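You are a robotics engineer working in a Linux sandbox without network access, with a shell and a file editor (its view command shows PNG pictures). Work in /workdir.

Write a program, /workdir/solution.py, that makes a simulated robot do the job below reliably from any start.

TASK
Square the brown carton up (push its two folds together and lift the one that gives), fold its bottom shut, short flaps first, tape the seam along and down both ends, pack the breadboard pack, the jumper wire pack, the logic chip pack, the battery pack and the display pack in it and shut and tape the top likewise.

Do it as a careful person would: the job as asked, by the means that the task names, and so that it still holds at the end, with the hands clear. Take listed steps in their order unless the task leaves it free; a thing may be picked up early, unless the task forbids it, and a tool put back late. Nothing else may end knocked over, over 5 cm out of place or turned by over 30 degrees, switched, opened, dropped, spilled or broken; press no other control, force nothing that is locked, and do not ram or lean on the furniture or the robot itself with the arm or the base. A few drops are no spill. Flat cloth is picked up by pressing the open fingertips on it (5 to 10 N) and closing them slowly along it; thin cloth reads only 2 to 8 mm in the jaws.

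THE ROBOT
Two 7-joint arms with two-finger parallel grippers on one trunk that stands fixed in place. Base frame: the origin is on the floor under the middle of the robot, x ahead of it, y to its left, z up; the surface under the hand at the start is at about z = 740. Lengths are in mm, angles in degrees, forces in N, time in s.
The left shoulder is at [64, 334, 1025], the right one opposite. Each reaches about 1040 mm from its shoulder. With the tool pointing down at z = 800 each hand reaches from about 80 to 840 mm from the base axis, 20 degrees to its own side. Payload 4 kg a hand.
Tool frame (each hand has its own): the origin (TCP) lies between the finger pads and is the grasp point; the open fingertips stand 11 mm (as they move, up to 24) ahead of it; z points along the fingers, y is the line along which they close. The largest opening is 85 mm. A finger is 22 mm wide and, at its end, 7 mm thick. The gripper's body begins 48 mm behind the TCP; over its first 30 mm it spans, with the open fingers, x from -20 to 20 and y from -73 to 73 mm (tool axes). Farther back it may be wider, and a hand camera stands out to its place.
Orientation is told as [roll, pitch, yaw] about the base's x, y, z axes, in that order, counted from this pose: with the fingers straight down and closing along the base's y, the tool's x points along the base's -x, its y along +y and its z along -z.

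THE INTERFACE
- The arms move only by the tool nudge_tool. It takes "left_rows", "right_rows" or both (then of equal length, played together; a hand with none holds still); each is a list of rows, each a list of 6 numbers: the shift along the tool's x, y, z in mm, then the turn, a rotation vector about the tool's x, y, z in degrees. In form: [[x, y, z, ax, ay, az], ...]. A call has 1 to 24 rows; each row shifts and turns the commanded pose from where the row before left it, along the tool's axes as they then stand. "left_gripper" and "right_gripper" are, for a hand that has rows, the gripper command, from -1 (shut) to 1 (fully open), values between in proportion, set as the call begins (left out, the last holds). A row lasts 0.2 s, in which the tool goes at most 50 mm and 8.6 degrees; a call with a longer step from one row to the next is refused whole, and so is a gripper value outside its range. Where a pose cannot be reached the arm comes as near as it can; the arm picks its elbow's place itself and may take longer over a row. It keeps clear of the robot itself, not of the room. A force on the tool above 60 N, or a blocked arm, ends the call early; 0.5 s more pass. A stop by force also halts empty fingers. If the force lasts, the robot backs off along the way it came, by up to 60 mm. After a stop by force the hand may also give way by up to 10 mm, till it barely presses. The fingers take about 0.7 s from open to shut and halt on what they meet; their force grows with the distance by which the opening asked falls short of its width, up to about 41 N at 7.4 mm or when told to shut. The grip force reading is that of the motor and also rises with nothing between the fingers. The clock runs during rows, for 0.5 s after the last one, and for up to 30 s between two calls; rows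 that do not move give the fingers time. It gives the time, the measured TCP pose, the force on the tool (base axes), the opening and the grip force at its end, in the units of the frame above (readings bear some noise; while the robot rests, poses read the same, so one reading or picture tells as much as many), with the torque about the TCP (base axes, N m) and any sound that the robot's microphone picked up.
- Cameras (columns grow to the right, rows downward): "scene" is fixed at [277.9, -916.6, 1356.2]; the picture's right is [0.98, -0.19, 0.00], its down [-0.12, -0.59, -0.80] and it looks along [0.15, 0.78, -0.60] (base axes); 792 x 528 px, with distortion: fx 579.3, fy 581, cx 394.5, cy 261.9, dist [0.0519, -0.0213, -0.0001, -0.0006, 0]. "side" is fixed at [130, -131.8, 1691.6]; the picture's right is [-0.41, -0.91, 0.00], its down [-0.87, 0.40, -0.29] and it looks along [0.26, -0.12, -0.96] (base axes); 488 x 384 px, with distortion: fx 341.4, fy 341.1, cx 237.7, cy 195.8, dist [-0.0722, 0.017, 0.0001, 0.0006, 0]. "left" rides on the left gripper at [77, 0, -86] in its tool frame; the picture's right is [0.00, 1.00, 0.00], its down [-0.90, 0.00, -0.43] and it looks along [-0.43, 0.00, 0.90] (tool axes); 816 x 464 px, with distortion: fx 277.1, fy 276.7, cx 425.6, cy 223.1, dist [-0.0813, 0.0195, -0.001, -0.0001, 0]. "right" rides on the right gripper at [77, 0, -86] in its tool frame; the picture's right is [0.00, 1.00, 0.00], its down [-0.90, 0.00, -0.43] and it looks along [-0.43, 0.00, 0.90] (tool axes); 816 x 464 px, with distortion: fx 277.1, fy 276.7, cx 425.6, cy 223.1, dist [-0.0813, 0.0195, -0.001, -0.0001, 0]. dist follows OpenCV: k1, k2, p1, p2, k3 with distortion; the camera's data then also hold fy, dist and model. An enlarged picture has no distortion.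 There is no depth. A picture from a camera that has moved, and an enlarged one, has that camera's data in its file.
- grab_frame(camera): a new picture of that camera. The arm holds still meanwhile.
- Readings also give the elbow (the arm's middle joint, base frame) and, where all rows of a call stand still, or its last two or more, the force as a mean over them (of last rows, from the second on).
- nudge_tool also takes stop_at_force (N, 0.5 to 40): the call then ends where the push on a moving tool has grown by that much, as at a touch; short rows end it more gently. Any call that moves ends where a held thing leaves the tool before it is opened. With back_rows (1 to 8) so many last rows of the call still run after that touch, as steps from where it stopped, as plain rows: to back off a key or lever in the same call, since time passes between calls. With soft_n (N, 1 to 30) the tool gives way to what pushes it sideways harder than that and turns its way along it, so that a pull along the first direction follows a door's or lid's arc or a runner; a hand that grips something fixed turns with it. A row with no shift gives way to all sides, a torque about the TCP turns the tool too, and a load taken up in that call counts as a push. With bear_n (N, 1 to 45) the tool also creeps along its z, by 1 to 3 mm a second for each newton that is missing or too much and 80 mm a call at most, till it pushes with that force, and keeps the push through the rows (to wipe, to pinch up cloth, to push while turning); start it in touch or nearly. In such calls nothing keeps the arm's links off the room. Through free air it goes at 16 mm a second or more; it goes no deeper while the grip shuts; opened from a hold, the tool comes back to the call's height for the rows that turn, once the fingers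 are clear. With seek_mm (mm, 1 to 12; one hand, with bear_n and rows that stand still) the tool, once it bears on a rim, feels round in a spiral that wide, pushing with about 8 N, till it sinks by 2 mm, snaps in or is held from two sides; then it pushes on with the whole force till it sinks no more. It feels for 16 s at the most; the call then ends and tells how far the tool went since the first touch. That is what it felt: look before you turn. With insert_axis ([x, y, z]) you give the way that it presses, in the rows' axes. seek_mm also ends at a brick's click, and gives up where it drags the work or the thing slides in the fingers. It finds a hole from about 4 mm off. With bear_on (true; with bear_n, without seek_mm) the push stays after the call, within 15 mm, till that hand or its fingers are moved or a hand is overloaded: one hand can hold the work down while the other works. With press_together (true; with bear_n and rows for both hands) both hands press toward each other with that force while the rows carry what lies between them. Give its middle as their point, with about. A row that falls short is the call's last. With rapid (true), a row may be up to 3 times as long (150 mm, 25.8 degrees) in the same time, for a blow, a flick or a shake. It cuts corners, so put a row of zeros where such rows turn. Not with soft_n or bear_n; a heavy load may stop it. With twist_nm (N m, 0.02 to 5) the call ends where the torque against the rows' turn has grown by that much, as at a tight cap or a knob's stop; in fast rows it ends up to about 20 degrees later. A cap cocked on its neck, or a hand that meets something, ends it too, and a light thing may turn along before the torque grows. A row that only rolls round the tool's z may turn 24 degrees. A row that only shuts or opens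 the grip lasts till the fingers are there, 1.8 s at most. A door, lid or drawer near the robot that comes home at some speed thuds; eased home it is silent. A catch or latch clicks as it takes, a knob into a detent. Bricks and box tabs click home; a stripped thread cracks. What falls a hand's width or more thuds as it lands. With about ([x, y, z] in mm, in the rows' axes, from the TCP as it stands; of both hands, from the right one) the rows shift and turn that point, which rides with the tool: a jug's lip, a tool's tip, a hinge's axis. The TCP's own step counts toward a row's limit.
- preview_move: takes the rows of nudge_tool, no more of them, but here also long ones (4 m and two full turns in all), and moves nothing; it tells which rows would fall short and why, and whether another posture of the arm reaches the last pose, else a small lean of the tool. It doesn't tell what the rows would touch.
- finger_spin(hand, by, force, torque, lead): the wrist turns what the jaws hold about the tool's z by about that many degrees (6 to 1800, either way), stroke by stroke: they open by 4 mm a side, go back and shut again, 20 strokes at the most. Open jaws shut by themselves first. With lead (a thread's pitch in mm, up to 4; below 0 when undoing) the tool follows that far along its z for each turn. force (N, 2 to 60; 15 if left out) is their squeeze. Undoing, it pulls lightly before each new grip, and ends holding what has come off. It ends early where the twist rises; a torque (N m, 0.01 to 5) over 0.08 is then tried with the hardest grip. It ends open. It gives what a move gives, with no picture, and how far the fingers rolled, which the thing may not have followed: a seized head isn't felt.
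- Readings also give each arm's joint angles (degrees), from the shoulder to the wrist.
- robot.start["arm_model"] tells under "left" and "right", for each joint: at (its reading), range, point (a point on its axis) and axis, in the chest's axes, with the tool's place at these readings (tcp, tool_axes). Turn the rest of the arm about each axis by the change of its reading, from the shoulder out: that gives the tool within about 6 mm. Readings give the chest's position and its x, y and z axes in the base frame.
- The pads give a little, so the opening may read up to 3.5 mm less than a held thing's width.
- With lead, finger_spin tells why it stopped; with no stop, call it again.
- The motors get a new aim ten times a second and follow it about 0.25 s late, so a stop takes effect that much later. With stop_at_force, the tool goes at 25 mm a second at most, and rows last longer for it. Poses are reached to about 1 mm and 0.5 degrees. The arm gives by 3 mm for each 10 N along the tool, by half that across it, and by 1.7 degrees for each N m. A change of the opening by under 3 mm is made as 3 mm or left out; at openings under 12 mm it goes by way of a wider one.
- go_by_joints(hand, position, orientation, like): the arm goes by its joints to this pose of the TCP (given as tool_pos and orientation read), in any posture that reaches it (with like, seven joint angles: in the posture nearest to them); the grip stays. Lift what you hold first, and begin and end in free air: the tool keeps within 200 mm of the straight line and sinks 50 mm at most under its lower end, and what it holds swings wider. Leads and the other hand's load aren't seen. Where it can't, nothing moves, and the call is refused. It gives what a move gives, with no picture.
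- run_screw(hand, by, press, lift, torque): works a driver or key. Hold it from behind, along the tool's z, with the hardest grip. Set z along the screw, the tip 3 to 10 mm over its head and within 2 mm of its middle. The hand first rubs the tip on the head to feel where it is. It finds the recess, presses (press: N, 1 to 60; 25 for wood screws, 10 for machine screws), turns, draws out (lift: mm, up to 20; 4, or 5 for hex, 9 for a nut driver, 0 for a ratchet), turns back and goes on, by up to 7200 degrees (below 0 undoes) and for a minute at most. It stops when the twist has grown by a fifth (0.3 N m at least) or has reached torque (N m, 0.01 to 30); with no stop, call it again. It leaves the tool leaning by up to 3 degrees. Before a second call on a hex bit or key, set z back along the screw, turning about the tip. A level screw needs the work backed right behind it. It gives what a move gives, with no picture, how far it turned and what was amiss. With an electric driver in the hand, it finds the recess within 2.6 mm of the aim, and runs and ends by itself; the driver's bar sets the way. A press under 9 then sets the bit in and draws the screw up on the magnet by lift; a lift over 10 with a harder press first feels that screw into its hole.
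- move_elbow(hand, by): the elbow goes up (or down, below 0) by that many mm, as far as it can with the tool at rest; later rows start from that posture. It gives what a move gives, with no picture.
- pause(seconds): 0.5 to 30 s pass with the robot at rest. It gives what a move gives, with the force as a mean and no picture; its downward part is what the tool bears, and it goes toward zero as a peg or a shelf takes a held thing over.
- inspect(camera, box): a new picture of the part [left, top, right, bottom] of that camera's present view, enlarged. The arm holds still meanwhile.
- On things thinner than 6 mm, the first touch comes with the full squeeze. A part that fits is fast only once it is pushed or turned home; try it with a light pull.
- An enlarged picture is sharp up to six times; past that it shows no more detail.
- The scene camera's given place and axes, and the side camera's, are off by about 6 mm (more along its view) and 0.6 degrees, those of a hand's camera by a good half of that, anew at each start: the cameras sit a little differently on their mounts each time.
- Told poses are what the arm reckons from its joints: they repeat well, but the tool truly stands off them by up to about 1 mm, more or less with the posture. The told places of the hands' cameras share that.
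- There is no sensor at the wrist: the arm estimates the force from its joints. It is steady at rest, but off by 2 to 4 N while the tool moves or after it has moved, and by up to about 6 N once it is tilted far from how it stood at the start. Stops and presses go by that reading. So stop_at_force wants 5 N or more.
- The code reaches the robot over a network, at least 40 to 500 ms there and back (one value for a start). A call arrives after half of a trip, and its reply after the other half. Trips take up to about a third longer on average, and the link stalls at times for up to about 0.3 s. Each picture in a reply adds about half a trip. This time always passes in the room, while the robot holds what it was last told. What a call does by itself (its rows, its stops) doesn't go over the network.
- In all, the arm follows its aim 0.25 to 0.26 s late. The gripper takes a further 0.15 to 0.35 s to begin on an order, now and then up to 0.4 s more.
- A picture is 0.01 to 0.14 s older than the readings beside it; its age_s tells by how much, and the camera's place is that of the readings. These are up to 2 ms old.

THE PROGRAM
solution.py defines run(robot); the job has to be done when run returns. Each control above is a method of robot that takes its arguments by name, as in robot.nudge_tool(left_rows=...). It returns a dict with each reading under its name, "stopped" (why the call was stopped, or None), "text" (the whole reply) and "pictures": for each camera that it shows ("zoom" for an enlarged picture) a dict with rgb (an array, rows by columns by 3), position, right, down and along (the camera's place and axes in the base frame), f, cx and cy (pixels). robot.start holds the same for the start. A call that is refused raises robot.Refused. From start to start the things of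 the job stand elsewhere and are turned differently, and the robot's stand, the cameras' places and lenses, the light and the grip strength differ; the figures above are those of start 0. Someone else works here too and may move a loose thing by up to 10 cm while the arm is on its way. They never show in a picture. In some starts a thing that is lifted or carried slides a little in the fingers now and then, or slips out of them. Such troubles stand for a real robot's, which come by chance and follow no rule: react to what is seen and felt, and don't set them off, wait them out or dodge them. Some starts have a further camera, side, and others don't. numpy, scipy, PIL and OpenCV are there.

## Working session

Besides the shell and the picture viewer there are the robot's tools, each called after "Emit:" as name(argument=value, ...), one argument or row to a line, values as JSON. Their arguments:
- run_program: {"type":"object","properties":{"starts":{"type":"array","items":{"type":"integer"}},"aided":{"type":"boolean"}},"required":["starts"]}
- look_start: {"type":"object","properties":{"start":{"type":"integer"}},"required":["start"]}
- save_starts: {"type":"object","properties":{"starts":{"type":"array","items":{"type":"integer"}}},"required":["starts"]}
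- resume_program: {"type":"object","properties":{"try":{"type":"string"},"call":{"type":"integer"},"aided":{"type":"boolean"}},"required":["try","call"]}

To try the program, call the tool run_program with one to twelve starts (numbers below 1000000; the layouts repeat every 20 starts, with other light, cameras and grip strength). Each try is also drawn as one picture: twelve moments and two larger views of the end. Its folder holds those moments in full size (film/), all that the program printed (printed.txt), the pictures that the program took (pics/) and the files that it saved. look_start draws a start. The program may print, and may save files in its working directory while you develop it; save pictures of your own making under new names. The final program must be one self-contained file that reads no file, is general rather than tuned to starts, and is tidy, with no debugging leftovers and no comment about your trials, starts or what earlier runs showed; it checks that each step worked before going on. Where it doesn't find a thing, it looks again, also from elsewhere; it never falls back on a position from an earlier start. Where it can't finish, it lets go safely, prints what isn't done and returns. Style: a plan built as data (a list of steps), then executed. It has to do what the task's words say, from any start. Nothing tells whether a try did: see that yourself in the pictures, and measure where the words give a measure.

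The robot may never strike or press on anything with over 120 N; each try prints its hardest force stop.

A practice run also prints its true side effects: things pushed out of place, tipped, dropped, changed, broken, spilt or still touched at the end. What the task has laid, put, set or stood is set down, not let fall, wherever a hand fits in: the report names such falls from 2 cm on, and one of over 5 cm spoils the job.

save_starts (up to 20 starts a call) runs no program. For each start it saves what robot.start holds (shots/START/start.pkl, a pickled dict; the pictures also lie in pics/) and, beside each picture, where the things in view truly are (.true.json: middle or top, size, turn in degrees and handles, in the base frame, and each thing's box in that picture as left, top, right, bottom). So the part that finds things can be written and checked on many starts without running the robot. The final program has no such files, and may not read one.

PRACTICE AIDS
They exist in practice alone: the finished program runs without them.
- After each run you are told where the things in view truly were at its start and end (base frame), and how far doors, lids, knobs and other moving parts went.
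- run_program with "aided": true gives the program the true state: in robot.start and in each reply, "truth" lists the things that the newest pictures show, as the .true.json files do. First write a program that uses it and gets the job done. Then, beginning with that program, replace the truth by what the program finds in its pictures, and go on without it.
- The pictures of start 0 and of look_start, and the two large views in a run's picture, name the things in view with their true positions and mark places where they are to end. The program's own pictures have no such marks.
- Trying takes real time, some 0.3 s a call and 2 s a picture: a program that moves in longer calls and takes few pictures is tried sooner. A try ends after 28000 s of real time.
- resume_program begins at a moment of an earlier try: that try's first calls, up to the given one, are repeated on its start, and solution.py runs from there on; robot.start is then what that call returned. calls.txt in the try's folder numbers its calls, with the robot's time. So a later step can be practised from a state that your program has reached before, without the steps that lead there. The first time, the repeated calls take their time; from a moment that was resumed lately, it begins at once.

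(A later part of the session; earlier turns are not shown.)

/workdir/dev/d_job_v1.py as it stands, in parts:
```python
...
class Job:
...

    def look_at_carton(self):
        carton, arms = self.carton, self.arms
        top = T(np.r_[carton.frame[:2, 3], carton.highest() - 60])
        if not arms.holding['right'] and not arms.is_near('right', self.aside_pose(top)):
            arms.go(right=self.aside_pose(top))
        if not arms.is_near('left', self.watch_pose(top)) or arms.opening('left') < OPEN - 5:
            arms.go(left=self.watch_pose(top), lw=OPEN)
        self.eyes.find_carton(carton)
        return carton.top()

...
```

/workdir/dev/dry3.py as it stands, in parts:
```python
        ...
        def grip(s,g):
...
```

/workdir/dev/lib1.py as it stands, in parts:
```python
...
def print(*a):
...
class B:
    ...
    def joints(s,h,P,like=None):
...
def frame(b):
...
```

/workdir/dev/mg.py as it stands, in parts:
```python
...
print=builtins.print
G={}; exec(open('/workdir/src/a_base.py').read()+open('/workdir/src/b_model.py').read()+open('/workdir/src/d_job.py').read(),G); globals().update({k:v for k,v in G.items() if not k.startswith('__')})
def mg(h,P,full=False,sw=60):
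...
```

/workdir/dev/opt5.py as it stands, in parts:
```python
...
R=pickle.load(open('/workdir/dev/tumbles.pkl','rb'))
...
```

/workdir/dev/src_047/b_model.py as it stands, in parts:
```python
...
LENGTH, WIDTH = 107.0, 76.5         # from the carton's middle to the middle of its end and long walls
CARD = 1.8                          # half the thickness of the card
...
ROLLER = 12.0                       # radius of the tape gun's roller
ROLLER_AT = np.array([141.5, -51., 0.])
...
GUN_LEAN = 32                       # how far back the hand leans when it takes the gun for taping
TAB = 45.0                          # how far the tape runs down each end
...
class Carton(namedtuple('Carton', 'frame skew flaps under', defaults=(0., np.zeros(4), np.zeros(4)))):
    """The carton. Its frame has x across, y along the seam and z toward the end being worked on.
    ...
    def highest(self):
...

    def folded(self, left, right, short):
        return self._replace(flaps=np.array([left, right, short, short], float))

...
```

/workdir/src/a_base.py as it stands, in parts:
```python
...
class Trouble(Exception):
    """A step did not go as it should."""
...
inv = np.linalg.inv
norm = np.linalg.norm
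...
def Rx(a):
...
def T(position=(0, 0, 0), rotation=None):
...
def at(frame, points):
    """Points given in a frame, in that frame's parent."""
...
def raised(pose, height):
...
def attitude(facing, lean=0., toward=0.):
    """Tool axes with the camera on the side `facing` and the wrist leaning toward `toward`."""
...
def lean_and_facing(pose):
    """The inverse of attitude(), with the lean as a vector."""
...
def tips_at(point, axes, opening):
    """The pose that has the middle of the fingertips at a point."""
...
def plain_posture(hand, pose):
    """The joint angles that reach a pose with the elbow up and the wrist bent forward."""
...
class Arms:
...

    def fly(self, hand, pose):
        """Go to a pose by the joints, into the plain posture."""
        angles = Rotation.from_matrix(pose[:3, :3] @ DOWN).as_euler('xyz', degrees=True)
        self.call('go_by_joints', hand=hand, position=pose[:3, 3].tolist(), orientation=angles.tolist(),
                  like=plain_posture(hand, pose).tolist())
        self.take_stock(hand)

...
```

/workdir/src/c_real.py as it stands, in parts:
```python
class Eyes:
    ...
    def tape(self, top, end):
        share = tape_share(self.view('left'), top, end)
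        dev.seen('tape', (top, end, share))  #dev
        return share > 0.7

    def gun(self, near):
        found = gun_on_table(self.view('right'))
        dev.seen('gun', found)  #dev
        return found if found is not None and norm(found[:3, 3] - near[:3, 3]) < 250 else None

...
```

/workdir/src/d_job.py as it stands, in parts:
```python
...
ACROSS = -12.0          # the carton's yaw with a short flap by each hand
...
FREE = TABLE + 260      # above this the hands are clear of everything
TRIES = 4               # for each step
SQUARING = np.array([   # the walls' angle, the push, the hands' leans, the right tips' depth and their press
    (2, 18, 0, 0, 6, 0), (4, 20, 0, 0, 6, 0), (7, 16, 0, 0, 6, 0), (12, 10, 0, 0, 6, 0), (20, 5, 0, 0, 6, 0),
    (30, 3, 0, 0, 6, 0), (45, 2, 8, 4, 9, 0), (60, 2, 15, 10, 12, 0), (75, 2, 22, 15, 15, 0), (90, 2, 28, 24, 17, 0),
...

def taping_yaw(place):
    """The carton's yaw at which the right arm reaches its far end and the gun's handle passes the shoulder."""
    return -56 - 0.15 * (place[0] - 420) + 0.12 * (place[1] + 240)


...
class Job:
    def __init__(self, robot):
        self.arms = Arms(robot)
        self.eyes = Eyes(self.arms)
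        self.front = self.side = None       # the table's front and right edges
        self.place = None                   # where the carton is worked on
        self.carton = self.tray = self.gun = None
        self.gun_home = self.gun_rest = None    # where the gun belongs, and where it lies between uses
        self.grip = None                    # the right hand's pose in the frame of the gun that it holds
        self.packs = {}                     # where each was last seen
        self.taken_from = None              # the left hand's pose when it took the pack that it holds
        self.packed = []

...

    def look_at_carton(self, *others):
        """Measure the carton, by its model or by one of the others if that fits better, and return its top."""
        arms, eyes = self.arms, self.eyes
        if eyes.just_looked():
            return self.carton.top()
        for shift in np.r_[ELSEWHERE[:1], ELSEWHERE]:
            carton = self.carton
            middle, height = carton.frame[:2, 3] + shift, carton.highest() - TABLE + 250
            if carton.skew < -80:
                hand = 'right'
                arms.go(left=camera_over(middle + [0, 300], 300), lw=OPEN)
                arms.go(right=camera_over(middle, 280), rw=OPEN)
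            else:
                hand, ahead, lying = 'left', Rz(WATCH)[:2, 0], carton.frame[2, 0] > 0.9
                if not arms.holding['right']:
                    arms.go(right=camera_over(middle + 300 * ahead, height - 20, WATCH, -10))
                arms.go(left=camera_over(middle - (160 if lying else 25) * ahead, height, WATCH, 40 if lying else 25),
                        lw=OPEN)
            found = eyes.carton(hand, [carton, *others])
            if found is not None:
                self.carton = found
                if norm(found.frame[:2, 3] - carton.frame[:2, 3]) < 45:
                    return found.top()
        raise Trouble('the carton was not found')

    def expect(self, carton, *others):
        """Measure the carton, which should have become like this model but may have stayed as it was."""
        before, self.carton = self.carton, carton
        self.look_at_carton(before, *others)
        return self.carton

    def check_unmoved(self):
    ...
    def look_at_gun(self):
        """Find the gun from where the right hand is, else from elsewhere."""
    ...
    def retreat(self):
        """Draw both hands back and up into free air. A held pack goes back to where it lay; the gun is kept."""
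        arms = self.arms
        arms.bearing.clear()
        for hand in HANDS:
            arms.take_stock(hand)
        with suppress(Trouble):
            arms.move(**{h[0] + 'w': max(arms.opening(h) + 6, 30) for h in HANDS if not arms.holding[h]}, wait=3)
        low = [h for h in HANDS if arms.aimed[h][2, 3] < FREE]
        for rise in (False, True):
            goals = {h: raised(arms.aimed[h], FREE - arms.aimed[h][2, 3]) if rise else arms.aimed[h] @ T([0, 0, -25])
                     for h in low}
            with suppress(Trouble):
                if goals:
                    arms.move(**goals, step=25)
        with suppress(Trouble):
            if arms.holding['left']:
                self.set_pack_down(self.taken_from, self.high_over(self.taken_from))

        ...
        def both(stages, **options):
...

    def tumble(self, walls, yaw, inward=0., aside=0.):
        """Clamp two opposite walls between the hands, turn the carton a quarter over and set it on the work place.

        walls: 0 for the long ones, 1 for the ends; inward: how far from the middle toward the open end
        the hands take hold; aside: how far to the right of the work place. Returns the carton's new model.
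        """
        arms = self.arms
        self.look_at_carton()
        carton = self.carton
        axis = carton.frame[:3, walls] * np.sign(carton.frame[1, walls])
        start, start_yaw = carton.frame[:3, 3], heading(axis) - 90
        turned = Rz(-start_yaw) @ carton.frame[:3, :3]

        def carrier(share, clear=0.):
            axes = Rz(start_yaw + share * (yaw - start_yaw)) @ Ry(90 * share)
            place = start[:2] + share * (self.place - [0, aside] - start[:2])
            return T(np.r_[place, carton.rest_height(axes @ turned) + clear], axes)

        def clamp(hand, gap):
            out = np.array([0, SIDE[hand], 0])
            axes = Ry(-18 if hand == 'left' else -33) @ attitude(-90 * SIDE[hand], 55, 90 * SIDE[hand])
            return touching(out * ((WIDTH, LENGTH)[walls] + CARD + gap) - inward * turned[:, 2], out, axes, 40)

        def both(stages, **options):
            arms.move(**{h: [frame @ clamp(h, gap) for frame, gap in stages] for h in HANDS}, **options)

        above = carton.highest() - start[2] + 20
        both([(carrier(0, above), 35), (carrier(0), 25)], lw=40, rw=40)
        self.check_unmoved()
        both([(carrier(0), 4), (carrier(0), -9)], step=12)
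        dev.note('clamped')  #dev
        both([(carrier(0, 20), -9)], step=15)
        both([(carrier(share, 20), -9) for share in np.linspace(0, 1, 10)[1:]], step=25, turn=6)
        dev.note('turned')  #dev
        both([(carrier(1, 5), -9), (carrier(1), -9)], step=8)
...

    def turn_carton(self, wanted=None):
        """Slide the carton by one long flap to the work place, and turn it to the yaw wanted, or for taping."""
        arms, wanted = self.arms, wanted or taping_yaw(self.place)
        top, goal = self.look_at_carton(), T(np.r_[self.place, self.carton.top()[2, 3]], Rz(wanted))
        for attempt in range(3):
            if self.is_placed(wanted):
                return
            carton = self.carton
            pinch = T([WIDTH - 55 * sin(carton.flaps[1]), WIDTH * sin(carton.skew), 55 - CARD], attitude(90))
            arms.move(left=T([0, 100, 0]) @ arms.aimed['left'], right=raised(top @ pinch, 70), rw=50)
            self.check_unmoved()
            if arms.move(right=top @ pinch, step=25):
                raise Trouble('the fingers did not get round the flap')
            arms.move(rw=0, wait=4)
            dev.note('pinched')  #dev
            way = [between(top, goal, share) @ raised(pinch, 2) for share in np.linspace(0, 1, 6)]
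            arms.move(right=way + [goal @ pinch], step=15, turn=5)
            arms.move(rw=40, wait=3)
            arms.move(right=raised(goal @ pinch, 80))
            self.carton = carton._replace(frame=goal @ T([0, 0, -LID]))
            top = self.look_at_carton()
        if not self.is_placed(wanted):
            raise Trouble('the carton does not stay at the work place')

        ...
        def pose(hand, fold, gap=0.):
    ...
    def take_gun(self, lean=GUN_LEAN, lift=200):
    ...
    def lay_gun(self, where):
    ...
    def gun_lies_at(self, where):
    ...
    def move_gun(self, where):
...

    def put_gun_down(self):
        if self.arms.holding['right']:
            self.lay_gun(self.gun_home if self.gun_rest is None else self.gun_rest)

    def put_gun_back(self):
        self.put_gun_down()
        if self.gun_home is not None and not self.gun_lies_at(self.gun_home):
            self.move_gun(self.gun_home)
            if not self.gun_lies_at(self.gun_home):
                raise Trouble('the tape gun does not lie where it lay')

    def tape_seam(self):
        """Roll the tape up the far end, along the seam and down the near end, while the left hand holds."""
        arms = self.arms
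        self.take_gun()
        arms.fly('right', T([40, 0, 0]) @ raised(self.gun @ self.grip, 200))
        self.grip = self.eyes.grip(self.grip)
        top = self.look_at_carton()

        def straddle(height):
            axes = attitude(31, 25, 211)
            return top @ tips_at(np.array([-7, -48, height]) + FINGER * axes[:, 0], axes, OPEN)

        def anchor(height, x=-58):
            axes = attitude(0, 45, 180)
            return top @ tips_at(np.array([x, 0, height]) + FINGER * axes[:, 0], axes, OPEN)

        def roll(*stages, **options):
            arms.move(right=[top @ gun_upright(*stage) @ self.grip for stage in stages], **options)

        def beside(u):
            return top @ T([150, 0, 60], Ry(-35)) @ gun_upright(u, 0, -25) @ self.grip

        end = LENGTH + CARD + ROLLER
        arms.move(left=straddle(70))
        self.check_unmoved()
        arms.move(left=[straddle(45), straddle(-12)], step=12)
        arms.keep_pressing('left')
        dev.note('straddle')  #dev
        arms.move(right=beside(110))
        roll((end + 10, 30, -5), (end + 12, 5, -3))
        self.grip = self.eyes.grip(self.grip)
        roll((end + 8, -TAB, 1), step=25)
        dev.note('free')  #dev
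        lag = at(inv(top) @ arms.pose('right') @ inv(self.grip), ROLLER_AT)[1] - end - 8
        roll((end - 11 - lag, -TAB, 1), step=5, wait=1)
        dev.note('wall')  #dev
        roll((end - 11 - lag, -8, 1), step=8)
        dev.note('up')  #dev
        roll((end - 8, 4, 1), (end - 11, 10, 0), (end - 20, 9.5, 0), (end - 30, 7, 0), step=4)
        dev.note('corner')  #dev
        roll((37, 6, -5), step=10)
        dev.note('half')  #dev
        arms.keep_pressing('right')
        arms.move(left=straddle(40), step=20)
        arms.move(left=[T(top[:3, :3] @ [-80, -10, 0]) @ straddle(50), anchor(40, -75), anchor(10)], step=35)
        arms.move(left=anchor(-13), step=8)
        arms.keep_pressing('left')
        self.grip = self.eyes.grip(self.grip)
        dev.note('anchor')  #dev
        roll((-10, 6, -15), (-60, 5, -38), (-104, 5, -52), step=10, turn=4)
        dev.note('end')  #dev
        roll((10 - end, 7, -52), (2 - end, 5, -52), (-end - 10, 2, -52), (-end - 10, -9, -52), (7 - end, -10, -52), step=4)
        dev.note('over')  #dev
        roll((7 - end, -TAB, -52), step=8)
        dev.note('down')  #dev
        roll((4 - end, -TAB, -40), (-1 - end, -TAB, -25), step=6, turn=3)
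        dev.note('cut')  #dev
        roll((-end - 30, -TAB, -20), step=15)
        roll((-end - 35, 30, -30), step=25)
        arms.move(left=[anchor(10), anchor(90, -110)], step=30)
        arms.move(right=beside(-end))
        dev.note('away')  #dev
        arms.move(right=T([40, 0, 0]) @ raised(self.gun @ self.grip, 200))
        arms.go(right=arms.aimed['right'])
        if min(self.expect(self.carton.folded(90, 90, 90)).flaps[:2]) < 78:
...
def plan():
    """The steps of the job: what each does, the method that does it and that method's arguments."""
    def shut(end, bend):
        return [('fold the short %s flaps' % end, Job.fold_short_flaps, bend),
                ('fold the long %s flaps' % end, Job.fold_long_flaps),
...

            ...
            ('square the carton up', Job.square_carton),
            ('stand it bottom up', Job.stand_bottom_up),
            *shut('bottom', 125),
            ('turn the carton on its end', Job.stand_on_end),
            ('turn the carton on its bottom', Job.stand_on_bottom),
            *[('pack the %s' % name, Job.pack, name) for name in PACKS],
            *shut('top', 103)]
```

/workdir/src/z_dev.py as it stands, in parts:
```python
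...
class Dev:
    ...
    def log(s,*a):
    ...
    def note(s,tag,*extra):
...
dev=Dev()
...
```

```bash
cd /workdir && cat dev/mk_near.py | head -60; grep -n "def tape_share" -A32 src/c_eyes.py; cat dev/tapelog.py | head -20
```

```text
"""mk_near RUN CALL 'code': experiment from the 'end' note on"""
from data import *
import base64,zlib
run,n,code=sys.argv[1],int(sys.argv[2]),sys.argv[3]; d='/workdir/runs/'+run; L=pickle.load(open(d+'/seen.pkl','rb'))
L=[k for k in L if k['pic'][0]<n]; g,f,b=[k for k in L if k['kind']=='carton'][-1]['x']; grip=[k for k in L if k['kind']=='grip' and k['x'][1] is not None][-1]['x'][1]
raw=open(d+'/state_%d.pkl'%L[-1]['k'],'rb').read()
open('/workdir/dev/m_res.py','w').write('''
def setup(job):
    dev.load(%r); dev.first=99; dev.n=%d; arms=job.arms
    job.carton=Carton(*[np.array(x) for x in %r]); job.grip=np.array(%r); top=job.carton.top(); arms.holding['right']=22; end=LENGTH+CARD+ROLLER
    arms.aimed['right']=top@gun_upright(-104,5,-52)@job.grip
    def roll(*stages,**o):
        arms.move(right=[top@gun_upright(*s)@job.grip for s in stages],**o)
        t=dev.truth.get('red tape gun') if 'red tape gun' in dev.fresh else None; x=''
        if t:
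            v=top[:3,:3].T@np.subtract(t['handles'][0],t['centre']); th=np.degrees(np.arctan2(v[1],v[2]))+np.degrees(np.arctan2(19.3,92.6))+2
            x='true th %%.1f roller %%s'%%(th,f1(at(T(at(inv(top),t['centre']),Rx(-th)@Ry(90)),ROLLER_AT)))
        dev.note('%%.0f,%%.0f,%%.0f'%%stages[-1],x)
%s
'''%(base64.b64encode(zlib.compress(raw)).decode(),n,[np.array(x).tolist() for x in f[b][0]],grip.tolist(),'\n'.join('    '+l for l in code.split('\n'))))
os.system('/workdir/build dev/m_res.py')
256:def tape_share(view, top, end):
257-    """How much of the seam (end 0), or of the first stretch down an end (1 or -1), differs from the bare card beside it."""
258-    if end:
259-        line_of_tape = np.linspace([0, end * (LENGTH + CARD), -8], [0, end * (LENGTH + CARD), -26], 10)
260-    else:
261-        line_of_tape = np.linspace([0, -98, 0], [0, 98, 0], 50)
262-
263-    def strip(offsets):
264-        points = at(top, line_of_tape[:, None] + np.outer(offsets, [1, 0, 0]))
265-        return np.median(colours(view.sample(view.smooth, view.pixels(points).reshape(len(points), -1, 2)))[1:], 2)
266-
267-    bare = strip([-56, -50, -44, 44, 50, 56])
268-    differs = [abs(np.log((strip(side * np.array([6, 9, 12])) + 0.02) / (bare + 0.02))).sum(0) for side in (-1, 1)]
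269-    dev_rim[1:] = [np.percentile(differs, [5, 25, 50, 75])]  #dev
270-    return (np.min(differs, 0) > 0.15).mean()
271-
272-
273-dev_rim = [0]  #dev
import sys,re,glob
def passes(f):
    cur=None; snd=''
    for l in open(f):
        w=l.split()
        if l.startswith('straddle'):
            if cur: yield cur
            cur={'id':f.split('/')[1][-3:].lstrip('art')+w[1],'tape':[],'grip':[]}
        if cur is None: continue
        if l.startswith('== ') : yield cur; cur=None; continue
        if 'heard' in l: snd+=''.join(x.strip()[0] for x in l.split('heard:')[1].split(','))
        m=re.match(r'(\w+) #\d+ t\d+ \|l .*?\|r d\((.*?)\) F\((.*?)\) w(\d+) M(\S+) R\((.*?)\)',l)
        if m: cur[m.group(1)]=dict(M=float(m.group(5)),R=[float(x) for x in m.group(6).split(',')],snd=snd); snd=''
        if l.startswith('  tape #'): cur['tape'].append(w[3][:3])
        if l.startswith('  grip #'): cur['grip'].append(w[-1])
    if cur: yield cur
for f in sorted(sum((glob.glob('runs/%s/log.txt'%a) for a in sys.argv[1].split(',')),[])):
    for p in passes(f):
        o=p['id']+' '
        for k in (sys.argv[2].split(',') if len(sys.argv)>2 else ('wall','end','over','down','cut')):
```

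```bash
cd /workdir && ls runs | tail -8; cut -c1-200 runs/050*/log.txt | head -40
```

```text
049_start15
049_start19
049_start2
049_start3
049_start5
049_start6
049_start7
050_start3
  J#157 left [102  35  47 116  57 -10 -82]
-104,5,-52 #157 t310 |l d(0.0,0.0,0.0) F(-2,3,5) w85 |r d(0.1,-2.0,0.3) F(0,0,5) w22 M0.18 R(0.2,-104.0,7.2) | C(332,-186,861)y-137 t90 true th -51.2 roller (0.1,-110.3,6.8)
-119,5,-52 #158 t312 |l d(0.1,0.1,0.0) F(-2,3,5) w85 |r d(0.4,-2.7,-0.9) F(1,1,-2) w22 M-0.78 R(-0.2,-122.4,3.3) | C(332,-186,861)y-137 t90 true th -48.0 roller (0.8,-133.3,-1.4)
-131,-9,-52 #159 t314 |l d(0.1,0.1,0.1) F(-2,3,5) w85 |r d(0.5,-1.8,-0.7) F(1,-0,0) w22 M-0.83 R(-0.2,-132.9,-9.9) | C(332,-186,861)y-137 t90 true th -48.7 roller (-0.1,-143.0,-13.5)
-121,-10,-52 #160 t315 |l d(0.1,0.1,0.1) F(-2,3,5) w85 |r d(0.1,-2.2,-0.6) F(0,-1,-1) w22 M-0.85 R(-0.6,-123.0,-10.5) | C(332,-186,861)y-137 t90 true th -48.5 roller (0.2,-134.2,-14.7)
-118,-10,-52 #161 t316 |l d(0.1,0.1,0.1) F(-2,3,5) w85 |r d(0.7,-2.2,-0.9) F(-0,-2,-2) w22 M-0.94 R(0.1,-121.4,-12.2) | C(332,-186,861)y-137 t90 true th -47.2 roller (0.1,-134.4,-17.3)
-116,-10,-52 #162 t317 |l d(0.0,0.6,0.1) F(-2,3,4) w85 |r d(0.7,-2.7,-0.8) F(-0,-4,-2) w22 M-1.08 R(0.2,-120.4,-12.5) | C(333,-186,861)y-137 t90 true th -47.2 roller (0.7,-132.2,-17.3)
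  TXT#163 heard: rip
-114,-10,-52 #163 t318 |l d(0.1,1.1,0.1) F(-2,4,4) w85 |r d(0.9,-3.1,-0.5) F(-1,-4,-2) w22 M-1.07 R(0.1,-119.3,-12.6) | C(333,-186,861)y-137 t90 true th -47.0 roller (0.6,-131.3,-17.6)
-112,-10,-52 #164 t319 |l d(0.3,1.5,0.1) F(-2,4,5) w85 |r d(0.8,-3.4,-0.4) F(0,-4,-2) w22 M-1.21 R(-0.1,-117.8,-12.7) | C(333,-185,861)y-137 t90 true th -46.0 roller (0.5,-132.4,-19.8)
-109,-10,-52 #165 t320 |l d(0.3,2.3,0.1) F(-2,5,5) w85 |r d(1.2,-3.6,-1.1) F(-1,-5,-2) w23 M-1.36 R(0.3,-115.4,-13.7) | C(334,-185,861)y-137 t90 true th -45.2 roller (1.1,-131.9,-21.6)
-114,-12,-52 #166 t321 |l d(0.2,2.2,0.0) F(-2,4,4) w85 |r d(0.8,-1.6,-0.7) F(1,1,-0) w23 M-0.80 R(0.1,-115.4,-12.6) | C(334,-185,861)y-137 t90 true th -47.0 roller (0.5,-129.9,-19.6)
-114,-12,-58 #167 t323 |l d(0.1,2.2,0.0) F(-2,5,5) w85 |r d(0.5,-1.7,-0.7) F(-1,-1,-0) w23 M-0.80 R(0.6,-116.0,-13.3) | C(334,-185,861)y-137 t90 true th -52.7 roller (1.1,-129.7,-22.1)
-114,-28,-58 #168 t324 |l d(0.1,2.2,0.0) F(-3,5,5) w85 |r d(0.1,-2.2,-1.0) F(1,-3,-2) w23 M-0.63 R(0.2,-116.3,-29.4) | C(334,-185,861)y-137 t90 true th -52.5 roller (0.5,-130.8,-38.4)
-114,-45,-58 #169 t325 |l d(0.1,2.2,0.1) F(-2,5,5) w85 |r d(0.8,-2.4,-0.7) F(-1,0,-1) w23 M-0.76 R(0.6,-116.3,-45.8) | C(334,-185,861)y-137 t90 true th -52.7 roller (0.5,-130.4,-55.1)
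DONE t325 calls 169 pics 1
```

```bash
cd /workdir && cp -r src dev/src_049 && python3 - <<'E'
import re
p='src/d_job.py'; s=open(p).read()
def rep(a,b,n=1):
    global s
    assert s.count(a)==n,(a,s.count(a)); s=s.replace(a,b)
rep('''        self.carton = self.tray = self.gun = None
''','''        self.carton = self.tray = self.gun = None
        self.rivals = []                    # other models of the carton, until it has been measured again
''')
rep('''    def look_at_carton(self, *others):
        """Measure the carton, by its model or by one of the others if that fits better, and return its top."""''',
'''    def look_at_carton(self):
        """Measure the carton, by its model or by a rival if that fits better, and return its top."""''')
rep('''            found = eyes.carton(hand, [carton, *others])
            if found is not None:
                self.carton = found
''','''            found = eyes.carton(hand, [carton, *self.rivals])
            if found is not None:
                self.carton, self.rivals = found, []
''')
rep('''        before, self.carton = self.carton, carton
        self.look_at_carton(before, *others)
''','''        self.carton, self.rivals = carton, [self.carton, *others]
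        self.look_at_carton()
''')
# tumbles
a=s.index("    def tumble(self"); b=s.index("        axis = carton.frame[:3, walls]")
s=s[:a]+'''    def stand_carton(self, upright, *how):
        """Turn the carton a quarter over, so that its flaps are on top (upright) or at the side."""
        for attempt in range(2):
            self.look_at_carton()
            if (self.carton.frame[2, 2] > 0.9) == upright:
                return
            if attempt == 0:
                self.tumble(*how)
        raise Trouble('the carton has not turned over')

    def tumble(self, walls, yaw, inward=0., aside=0.):
        """Clamp two opposite walls between the hands, turn the carton and set it on the work place.

        walls: 0 for the long ones, 1 for the ends; inward: how far from the middle toward the open end
        the hands take hold; aside: how far to the right of the work place.
        """
        arms, carton = self.arms, self.carton
'''+s[b:]
a=s.index("        above = carton.highest() - start[2] + 20"); b=s.index("    def turn_carton(")
s=s[:a]+'''        after = carton.moved_to(carrier(1) @ T(rotation=turned))
        above = carton.highest() - start[2] + 20
        if walls == 1:
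            arms.fly('left', carrier(0, above + 100) @ clamp('left', 35), ELBOW_OUT)
        both([(carrier(0, above), 35), (carrier(0), 25)], lw=40, rw=40)
        self.check_unmoved()
        both([(carrier(0), 4), (carrier(0), -9)], step=12)
        dev.note('clamped')  #dev
        self.rivals = [after]
        both([(carrier(0, 20), -9)], step=15)
        both([(carrier(share, 20), -9) for share in np.linspace(0, 1, 10)[1:]], step=25, turn=6)
        dev.note('turned')  #dev
        self.carton, self.rivals = after, [carton]
        both([(carrier(1, 5), -9), (carrier(1), -9)], step=8)
        both([(carrier(1), 3), (carrier(1, 20), 22)], step=12)
        dev.note('set')  #dev
        both([(carrier(1, after.highest() - after.frame[2, 3] + 20), 35)])

'''+s[b:]
rep("('stand it bottom up', Job.stand_bottom_up)","('stand it bottom up', Job.stand_carton, True, 1, -10)")
rep("('turn the carton on its end', Job.stand_on_end)","('turn the carton on its end', Job.stand_carton, False, 0, -7)")
rep("('turn the carton on its bottom', Job.stand_on_bottom)","('turn the carton on its bottom', Job.stand_carton, True, 0, -2, 18, 35)")
rep('''TRIES = 4               # for each step
''','''TRIES = 4               # for each step
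ELBOW_OUT = [-10, 55, -60, 112, 35, -5, 50]     # a posture from which the left arm turns the carton up without a wrist flip
''')
# flaps already in
rep('''        arms = self.arms
        self.turn_carton(ACROSS)
        top = self.carton.top()
''','''        arms = self.arms
        self.look_at_carton()
        if self.carton.flaps[2] >= 45:
            return
        self.turn_carton(ACROSS)
        top = self.carton.top()
''')
rep('''        arms = self.arms
        self.turn_carton()
        top = self.carton.top()
''','''        arms = self.arms
        self.look_at_carton()
        if min(self.carton.flaps[:2]) >= 35:
            return
        self.turn_carton()
        top = self.carton.top()
''')
# gun
a=s.index("    def put_gun_down(self)"); b=s.index("    def tape_seam(")
s=s[:a]+'''    def put_gun_down(self):
        rest = self.gun_home if self.gun_rest is None else self.gun_rest
        if self.arms.holding['right']:
            self.lay_gun(rest)
        else:
            self.look_at_gun()
        self.see_gun_to(rest)

    def put_gun_back(self):
        if self.arms.holding['right']:
            self.put_gun_down()
        elif self.gun_home is not None:
            self.look_at_gun()
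        self.see_gun_to(self.gun_home)

    def see_gun_to(self, where):
        if where is not None and not self.gun_lies_at(where):
            self.move_gun(where)
            if not self.gun_lies_at(where):
                raise Trouble('the tape gun does not lie in its place')

'''+s[b:]
rep('''        self.take_gun()
        arms.fly('right', T([40, 0, 0]) @ raised(self.gun @ self.grip, 200))
        self.grip = self.eyes.grip(self.grip)
''','''        if arms.holding['right'] and norm(lean_and_facing(self.grip)[0]) > GUN_LEAN + 6:
            self.put_gun_down()
        self.take_gun()
        arms.fly('right', T([40, 0, 0]) @ raised(self.gun @ self.grip, 200))
        self.grip = self.eyes.grip(self.grip)
''')
rep('''            axes = attitude(31, 25, 211)
            return top @ tips_at(np.array([-7, -48, height])''','''            axes = attitude(STR[0], STR[1], STR[0] + 180)
            return top @ tips_at(np.array([STR[2], STR[3], height])''')
rep('''        end = LENGTH + CARD + ROLLER
''','''        def against_end(free, depth):
            """Where the roller, which was sent to u = free, has to be sent to press on the end wall there."""
            lag = at(inv(top) @ arms.pose('right') @ inv(self.grip), ROLLER_AT)[1] - free
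            return np.sign(free) * (end - depth) - lag

        end = LENGTH + CARD + ROLLER
''')
rep('''        lag = at(inv(top) @ arms.pose('right') @ inv(self.grip), ROLLER_AT)[1] - end - 8
        roll((end - 11 - lag, -TAB, 1), step=5, wait=1)
        dev.note('wall')  #dev
        roll((end - 11 - lag, -8, 1), step=8)
''','''        far = against_end(end + 8, 11)
        roll((far, -TAB, 1), step=5, wait=1)
        dev.note('wall')  #dev
        roll((far, -8, 1), step=8)
''')
rep('''(-104, 5, -52), step=10, turn=4)''','''(-104, 5, -55), step=10, turn=4)''')
rep('''        roll((10 - end, 7, -52), (2 - end, 5, -52), (-end - 10, 2, -52), (-end - 10, -9, -52), (7 - end, -10, -52), step=4)
        dev.note('over')  #dev
        roll((7 - end, -TAB, -52), step=8)
        dev.note('down')  #dev
        roll((4 - end, -TAB, -40), (-1 - end, -TAB, -25), step=6, turn=3)
''','''        roll((10 - end, 7, -55), (2 - end, 5, -55), (-end - 10, 2, -55), (-end - 10, -9, -55), step=4)
        dev.note('out')  #dev
        near = against_end(-end - 10, 10)
        roll((near, -9, -55), step=4, wait=1)
        dev.note('over')  #dev
        roll((near, -TAB, -55), step=6)
        dev.note('down')  #dev
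        roll((near - 6, -TAB, -42), (-1 - end, -TAB, -25), step=6, turn=3)
''')
rep('''def taping_yaw(place):''','''STR = 36, 35, 3, -45


def taping_yaw(place):''')
open(p,'w').write(s)

p='src/b_model.py'; s=open(p).read()
rep('''    def folded(self, left''','''    def moved_to(self, frame):
        """The carton in another pose; turned upside down, its other end is the one being worked on."""
        if frame[2, 2] < -0.9:
            return Carton(frame @ T(rotation=Rx(180)), -self.skew, self.under, self.flaps)
        return self._replace(frame=frame)

    def folded(self, left''')
open(p,'w').write(s)

p='src/a_base.py'; s=open(p).read()
rep('''    def fly(self, hand, pose):
        """Go to a pose by the joints, into the plain posture."""''','''    def fly(self, hand, pose, like=None):
        """Go to a pose by the joints, into a posture like the one given, else into the plain one."""''')
rep("like=plain_posture(hand, pose).tolist())","like=like or plain_posture(hand, pose).tolist())")
open(p,'w').write(s)
E
grep -n "dev.end" src/*.py; grep -n "def go_by_joints" -A14 dev/dry.py; grep -n "def track" -A22 dev/dry.py
```

```text
49:    def go_by_joints(s,hand,position,orientation,like=None):
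50-        s.P[hand]=T(position,rpy2R(orientation)); old=s.q[hand]
51-        if like is not None: s.q[hand]=np.array(like)
52-        s.track(hand,True); s.t+=1+np.abs(old-s.q[hand]).max()/30; return s.rep()
53-    def pause(s,seconds): s.t+=seconds; return s.rep()
54-    def grab_frame(s,camera): r=s.rep(); r['pictures']={camera:s.start['pictures'].get(camera)}; return r
55-    def inspect(s,camera,box): r=s.rep(); r['pictures']={'zoom':s.start['pictures'].get(camera)}; return r
56-if __name__=='__main__':
57-    os.makedirs('/tmp/dry',exist_ok=True); os.chdir('/tmp/dry'); open('log.txt','w')
58-    import json,glob
59-    st=int(sys.argv[1]); tr=[t for f in glob.glob('/workdir/shots/%d/pics/*.true.json'%st) for t in json.load(open(f))['things']]
60-    rb=Dry(st,tr)
61-    if len(sys.argv)>2: exec(sys.argv[2])
62-    runpy.run_path('/workdir/solution.py')['run'](rb); print('t',rb.t,'calls',rb.n)
63-    print(''.join(l for l in open('log.txt') if 'fly' in l and 'margin' in l))
25:    def track(s,h,far=False):
26-        S=sols(h,s.P[h],np.radians(np.arange(-130,131,1.5)))
27-        if S is None: return -99
28-        Q=S[0].reshape(-1,7); Q=s.q[h]+wrap(Q-s.q[h]); m=np.minimum(Q-LIM[:,0],LIM[:,1]-Q).min(1)
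29-        d=np.linalg.norm(Q-s.q[h],axis=1); i=(d+(0 if far else 1.)*(np.maximum(3-m,0)**2*4)+np.maximum(d-45,0)*20).argmin(); s.jump=d[i]; s.q[h]=Q[i]; return m[i]
30-    def nudge_tool(s,**a):
31-        lo={h:(99,0) for h in HANDS}; near=(99,)
32-        for h in HANDS:
33-            if h+'_gripper' in a: s.w[h]=42.5*(a[h+'_gripper']+1)
34-        n=len(a.get('left_rows',a.get('right_rows')))
35-        for k in range(n):
36-            for h in HANDS:
37-                if h+'_rows' not in a: continue
38-                r=a[h+'_rows'][k]
39-                s.P[h]=s.P[h]@T(r[:3],Rot.from_rotvec(r[3:],degrees=True).as_matrix()); m=s.track(h)
40-                if m<lo[h][0]: lo[h]=m,s.q[h]
41-            A={h:col.arm(h,s.P[h],s.q[h],s.w[h]) for h in HANDS}
42-            if s.held is not None: A['right']=np.vstack([A['right'],col.put(col.gun(),s.P['right']@inv(s.held))])
43-            g=col.gap(A['left'],A['right'])
44-            if g[0]<near[0]: near=g
45-        for h in HANDS:
46-            if lo[h][0]<3: s.warn(h,lo[h][0],np.round(lo[h][1]))
47-        if near[0]<7: s.warn('gap',near[0],np.round(near[1]))
```

```bash
cd /workdir && python3 - <<'E'
def rep(p,a,b,n=1):
    s=open(p).read(); assert s.count(a)==n,(a,s.count(a)); open(p,'w').write(s.replace(a,b))
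rep('src/c_eyes.py',"[0, end * (LENGTH + CARD), -8], [0, end * (LENGTH + CARD), -26], 10)","[0, end * (LENGTH + CARD), -10], [0, end * (LENGTH + CARD), -36], 10)")
rep('src/c_eyes.py',"np.min(differs, 0) > 0.15","np.min(differs, 0) > 0.12")
rep('src/c_real.py',"return share > 0.7","return share > (0.75 if end else 0.93)")
rep('src/c_real.py',"near[:3, 3]) < 250","near[:3, 3]) < 350")
E
cat dev/v_tabs.py | head -30; for str in "36,25,3,-45" "36,35,3,-45" "36,42,3,-45"; do echo "== $str"; ./py dev/dry3.py all "dev.last=5; SLID=44; STR=$str" | grep "tape_seam\|TROUBLE" | grep -v "jump\|-carton\|lay_gun.*r-joint\|tumble.*joint" | cut -c1-250; done
```

```text
from v_moved import *
def profile(view,top,end):
    line=np.linspace([0,end*108.8,-2],[0,end*108.8,-70],18)
    def strip(offsets):
        points=at(top,line[:,None]+np.outer(offsets,[1,0,0]))
        return np.median(colours(view.sample(view.smooth,view.pixels(points).reshape(len(points),-1,2)))[1:],2)
    bare=strip([-56,-50,-44,44,50,56])
    return np.min([abs(np.log((strip(side*np.array([6,9,12]))+.02)/(bare+.02))).sum(0) for side in(-1,1)],0)
for d in sorted(sum((glob.glob('/workdir/runs/'+a) for a in sys.argv[1:]),[])):
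    F=files(d); o=d[-7:].lstrip('_start')
    for k in pickle.load(open(d+'/seen.pkl','rb')):
        if k['kind']=='tape' and k['x'][1] and k['x'][2]>0.2:
            v=View(pic(F[k['pic'][0]])); m=k['mounts']['left']; v.pose=v.pose@inv(T(CAMERA_AT,m[:3,:3]))@m
            o+=' %s%s:'%('BT'[k['k']>5],'fn'[k['x'][1]<0])+''.join('#' if x>.15 else '+' if x>.1 else '.' for x in profile(v,k['x'][0],k['x'][1]))
    print(o)
== 36,25,3,-45
tape_seam:1557 hands | roll((end + 10, 30, -5), (end + 12, 5, | n=11 7:-13 4:-13 0:-11 16:-1 8:-1 [[231.0, -268.0, 1192.0], [81, 51, 17, 59, 7, 56, -56], [-6, 38, -1, 59, -37, 110, -54]]
tape_seam:1559 hands | roll((end + 8, -TAB, 1), step=25) | n=12 7:-20 4:-20 0:-18 16:-7 17:-7 [[231.0, -268.0, 1192.0], [81, 51, 17, 59, 7, 56, -56], [-4, 42, -1, 61, -35, 106, -54]]
tape_seam:1562 hands | roll((far, -TAB, 1), step=5, wait=1) | n=11 7:-19 4:-19 0:-17 17:-6 16:-6 [[231.0, -268.0, 1192.0], [81, 51, 17, 59, 7, 56, -56], [-5, 42, -1, 62, -35, 106, -53]]
tape_seam:1564 hands | roll((far, -8, 1), step=8) | n=11 7:-16 4:-15 0:-13 8:-3 16:-3 [[231.0, -268.0, 1192.0], [81, 51, 17, 59, 7, 56, -56], [-6, 40, -1, 64, -35, 106, -52]]
tape_seam:1566 hands | roll((end - 8, 4, 1), (end - 11, 10, 0 | n=11 7:-15 4:-15 0:-13 8:-3 16:-3 [[231.0, -268.0, 1192.0], [81, 51, 17, 59, 7, 56, -56], [-5, 39, -1, 58, -36, 112, -57]]
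tape_seam:1568 hands | roll((37, 6, -5), step=10) | n=3 7:-4 4:-4 0:-2 [[231.0, -268.0, 1192.0], [81, 51, 17, 59, 7, 56, -56], [-8, 34, -1, 66, -35, 110, -51]]
== 36,35,3,-45
tape_seam:1557 hands | roll((end + 10, 30, -5), (end + 12, 5, | n=11 7:-4 4:-4 0:-2 16:7 8:7 [[185.0, -251.0, 1166.0], [88, 50, 22, 69, 17, 45, -67], [-6, 38, -1, 59, -37, 110, -54]]
tape_seam:1559 hands | roll((end + 8, -TAB, 1), step=25) | n=11 7:-7 4:-7 0:-5 8:3 16:3 [[185.0, -251.0, 1166.0], [88, 50, 22, 69, 17, 45, -67], [-4, 42, -1, 61, -35, 106, -54]]
tape_seam:1562 hands | roll((far, -TAB, 1), step=5, wait=1) | n=11 7:-7 4:-7 0:-5 8:3 17:3 [[185.0, -251.0, 1166.0], [88, 50, 22, 69, 17, 45, -67], [-5, 42, -1, 62, -35, 106, -53]]
tape_seam:1564 hands | roll((far, -8, 1), step=8) | n=11 7:-5 4:-5 0:-3 8:6 16:6 [[185.0, -251.0, 1166.0], [88, 50, 22, 69, 17, 45, -67], [-6, 39, -1, 62, -35, 108, -53]]
tape_seam:1566 hands | roll((end - 8, 4, 1), (end - 11, 10, 0 | n=11 7:-5 4:-5 0:-3 8:5 17:5 [[185.0, -251.0, 1166.0], [88, 50, 22, 69, 17, 45, -67], [-5, 39, -1, 58, -36, 112, -57]]
tape_seam:1568 hands | roll((37, 6, -5), step=10) | n=3 7:2 4:2 0:4 [[185.0, -251.0, 1166.0], [88, 50, 22, 69, 17, 45, -67], [-8, 34, -1, 66, -35, 110, -51]]
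== 36,42,3,-45
tape_seam:1557 hands | roll((end + 10, 30, -5), (end + 12, 5, | n=3 7:-1 4:-1 0:2 [[177.0, -248.0, 1117.0], [96, 51, 30, 74, 21, 38, -75], [-6, 38, -1, 59, -37, 110, -54]]
tape_seam:1559 hands | roll((end + 8, -TAB, 1), step=25) | n=11 7:-6 4:-6 0:-3 16:7 8:7 [[177.0, -248.0, 1117.0], [96, 51, 30, 74, 21, 38, -75], [-4, 42, -1, 61, -35, 106, -54]]
tape_seam:1562 hands | roll((far, -TAB, 1), step=5, wait=1) | n=11 7:-5 4:-5 0:-3 16:8 17:8 [[177.0, -248.0, 1117.0], [96, 51, 30, 74, 21, 38, -75], [-5, 42, -1, 62, -35, 106, -53]]
tape_seam:1564 hands | roll((far, -8, 1), step=8) | n=3 7:-3 4:-3 0:-0 [[177.0, -248.0, 1117.0], [96, 51, 30, 74, 21, 38, -75], [-6, 40, -1, 64, -35, 106, -52]]
tape_seam:1566 hands | roll((end - 8, 4, 1), (end - 11, 10, 0 | n=3 7:-2 4:-2 0:0 [[177.0, -248.0, 1117.0], [96, 51, 30, 74, 21, 38, -75], [-5, 39, -1, 58, -36, 112, -57]]
tape_seam:1568 hands | roll((37, 6, -5), step=10) | n=3 7:3 4:3 0:5 [[155.0, -240.0, 1142.0], [96, 51, 30, 74, 21, 38, -75], [-8, 34, -1, 66, -35, 110, -51]]
```

```bash
cd /workdir && cat dev/col.py | head -50; grep -n "^def " dev/kin2.py
```

```text
"""sphere models"""
from lib1 import *
def hand(w):
    S=[]; a=tip_ahead(w)
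    for s in (1,-1):
        for z in (a-5,a-15,a-25):
            for x in (-6,6): S.append((x,s*(w/2+4),z,5))
        o=63+(75-63)*w/85
        for t in (0,.33,.66,1):
            for x in (-10,10): S.append((x,s*((w/2+12)*(1-t)+(o-10)*t),-22-48*t,10))
    for z in (-75,-100,-130): S.append((0,0,z,38))
    for y in (-8,8):
        for z in (-98,-115): S.append((-44,y,z,13))
    S.append((84,0,-102,22)); S.append((55,0,-110,12))
    for y in (-25,25): S.append((60,y,-155,25))
    for z in (-170,-205,-240,-275,-309): S.append((0,0,z,47))
    return np.array(S,float)
def gun():
    S=[]
    for a in range(0,360,30):
        for z in (-14,14): S.append((37+40*cos(a),7+40*sin(a),z,15))
    for z in (-16,0,14): S.append((141.5,-51.5,z,12.5))
    for t in (.25,.5,.75): S.append((141.5-70*t,-51.5+25*t,-20,10))
    for x in range(-140,-30,20): S.append((x,-19,0,14))
    return np.array(S,float)
def put(S,P): return np.c_[S[:,:3]@P[:3,:3].T+P[:3,3],S[:,3]]
def limb(a,b,r,n=7): return np.array([list(a+(b-a)*t)+[r] for t in np.linspace(0,1,n)])
def gap(A,B):
    d=np.linalg.norm(A[:,None,:3]-B[None,:,:3],axis=2)-A[:,None,3]-B[None,:,3]; i,j=np.unravel_index(d.argmin(),d.shape); return d[i,j],A[i,:3],B[j,:3]
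def arm(h,P,q,w):
    sg=SG[h]; a,b=np.radians(q[0]*sg[0]),np.radians(q[1]*sg[1]); E=SH[h]+L1*np.array([np.cos(a)*np.sin(b),np.sin(a)*np.sin(b),np.cos(b)]); W=P[:3,3]-L3*P[:3,2]
    return np.vstack([put(hand(w),P),limb(W,E,48),limb(E,SH[h],52)])
9:def chain(h,q):
14:def wrap(a): return (a+180)%360-180
15:def sols(h,P,SW=SW):
31:def margin(h,P,flip=None,roll=True):
```

```bash
cd /workdir && sed -n 1,14p dev/kin2.py && cat > dev/armgap.py <<'E'
"""axis distance between the right upper arm and the left hand/forearm, from logged joints"""
import sys,glob,re,numpy as np
from scipy.spatial.transform import Rotation as R
def pts(h,q):
    s=1 if h=='l' else -1; S=np.array([64,334*s,1025.])
    A=R.from_euler('ZYZ',[-s*q[0],q[1],s*q[2]*SG],degrees=True); E=S+A.apply([0,0,421]); B=A*R.from_euler('Y',q[3],degrees=True); W=E+B.apply([0,0,314.5])
    C=B*R.from_euler('ZY',[s*q[4],q[5]],degrees=True); return S,E,W,W+C.apply([0,0,310])
def seg(a,b): return a+(b-a)*np.linspace(0,1,60)[:,None]
SG=1
for d in sorted(sum((glob.glob('/workdir/runs/'+a) for a in sys.argv[1].split(',')),[])):
    L=open(d+'/log.txt').read(); J={(int(l.split()[0]),l.split()[1]):[float(x) for x in l.split()[2:]] for l in open(d+'/joints.txt')}; o=d[-7:]
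    lean={int(n):int(f) for n,f in re.findall(r'TXT#(\d+) the .* leant on something, up to (\d+)',L)}
    for n in [int(x) for x in re.findall(r'^free #(\d+)',L,re.M)]:
        l,r=pts('l',J[n,'l']),pts('r',J[n,'r']); U=seg(r[0],r[1])
        g=[np.linalg.norm(U[:,None]-seg(*x)[None],axis=2).min() for x in((l[1],l[2]),(l[2],l[3]))]
        o+=' #%d %.0f/%.0f%s'%(n,*g,' LEANT %d'%lean[n] if n in lean else '')
        if len(sys.argv)>2: print(np.round(l[2:]),np.round(r[1:]))
    print(o)
E
python3 dev/armgap.py '047*,048*,049*'; python3 dev/armgap.py '049_start7' v | tail -9
```

```text
import numpy as np
from lib1 import *
from builtins import print
import kin
L1,L2,L3=421.,314.5,309.5
SH={'left':np.array([60,330,1025.]),'right':np.array([60,-330,1025.])}
SG={'left':np.array([-1,1,1,1,1,1,1]),'right':np.array([1,1,-1,1,-1,1,-1])}
LIM=kin.LIM
def chain(h,q):
    q=np.array(q)*SG[h]; return Rz(q[0])@Ry(q[1])@Rz(q[2])@Ry(q[3])@Rz(q[4])@Ry(q[5])@Rz(q[6])
RT={h:chain(h,kin.M[h]['at']).T@np.array(kin.M[h]['tool_axes']).T for h in SH}
RT={h:np.round(RT[h]) for h in RT}
SW=np.radians(np.arange(-120,121,5.))
def wrap(a): return (a+180)%360-180
_start0 #120 110/98 #371 81/81
start10 #122 101/92 #402 88/88 LEANT 32 #446 85/85 #489 95/95
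start11 #121 158/146
start14
_start4 #165 112/99 #415 88/88
_start5 #199 112/107 #448 114/114
_start8 #123 102/98 #391 89/89 LEANT 15
_start9 #121 124/113 #163 113/109 #409 115/115
start10 #403 87/87 LEANT 26
_start1 #102 152/142 #143 133/122 #386 138/138 #448 122/122
start11 #122 186/170 #163 179/162 #414 184/183 #457 149/147
start14 #105 133/122 #146 108/103 #400 110/110 #443 94/94
start15 #123 152/144 #162 131/122 #407 133/133 #450 104/104
start19 #125 127/121 #166 96/91 #420 122/122
_start2 #124 150/141 #163 127/121 #410 132/132 #454 103/103
_start3 #105 129/120 #146 97/93 #187 100/97 #432 114/114 #475 92/92
_start5
_start6 #103 154/148 #142 134/128 #391 147/147 #434 120/120
_start7 #128 116/109 #372 114/114 #415 90/90 LEANT 30
[[ 233. -241. 1135.]
 [ 357. -297.  857.]] [[ 389. -374. 1290.]
 [ 673. -394. 1157.]
 [ 527. -187.  979.]]
[[ 237. -261. 1135.]
 [ 363. -308.  855.]] [[ 390. -363. 1290.]
 [ 677. -373. 1162.]
 [ 519. -184.  975.]]
_start7 #128 116/109 #372 114/114 #415 90/90 LEANT 30
```

```bash
cd /workdir && python3 - <<'E'
import pickle,numpy as np
E
cat > /tmp/f.sh <<'E'
grep "tape_seam\|TROUBLE\|fold_long\|turn_carton" | grep -v "jump\|-carton" | sed 's/\[\[.*//' | cut -c1-150
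E
for dy in 0 -5; do for sl in 33 44; do echo "== $dy $sl"; ./py dev/dry3.py 0,4,7,8,16,17,11,1,13,9 "dev.last=5; SLID=$sl; ty=taping_yaw; taping_yaw=lambda p: ty(p)+($dy)" | sh /tmp/f.sh; done; done
```

```text
== 0 33
tape_seam:1557 hands | roll((end + 10, 30, -5), (end + 12, 5, | n=3 7:3 0:6 4:6 
tape_seam:1559 hands | roll((end + 8, -TAB, 1), step=25) | n=3 7:3 4:3 0:6 
tape_seam:1562 hands | roll((far, -TAB, 1), step=5, wait=1) | n=3 7:4 4:4 0:6 
tape_seam:1564 hands | roll((far, -8, 1), step=8) | n=2 7:6 4:6 
tape_seam:1566 hands | roll((end - 8, 4, 1), (end - 11, 10, 0 | n=2 7:6 4:6 
tape_seam:1589 r-joint | roll((-end - 35, 30, -30), step=25) | n=6 0:2 7:2 4:2 16:2 17:2 [-80, 21, -32, 103, -16, 115, 6]
== 0 44
tape_seam:1557 hands | roll((end + 10, 30, -5), (end + 12, 5, | n=6 7:-4 4:-4 0:-2 16:7 8:7 
tape_seam:1559 hands | roll((end + 8, -TAB, 1), step=25) | n=6 7:-7 4:-7 0:-5 8:3 16:3 
tape_seam:1562 hands | roll((far, -TAB, 1), step=5, wait=1) | n=6 7:-7 4:-7 0:-5 8:3 17:3 
tape_seam:1564 hands | roll((far, -8, 1), step=8) | n=6 7:-5 4:-5 0:-3 8:6 16:6 
tape_seam:1566 hands | roll((end - 8, 4, 1), (end - 11, 10, 0 | n=6 7:-5 4:-5 0:-3 8:5 17:5 
tape_seam:1568 hands | roll((37, 6, -5), step=10) | n=3 7:2 4:2 0:4 
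== -5 33
tape_seam:1589 r-joint | roll((-end - 35, 30, -30), step=25) | n=3 0:1 7:1 4:1 [-68, 15, -11, 108, -18, 116, 14]
== -5 44
```

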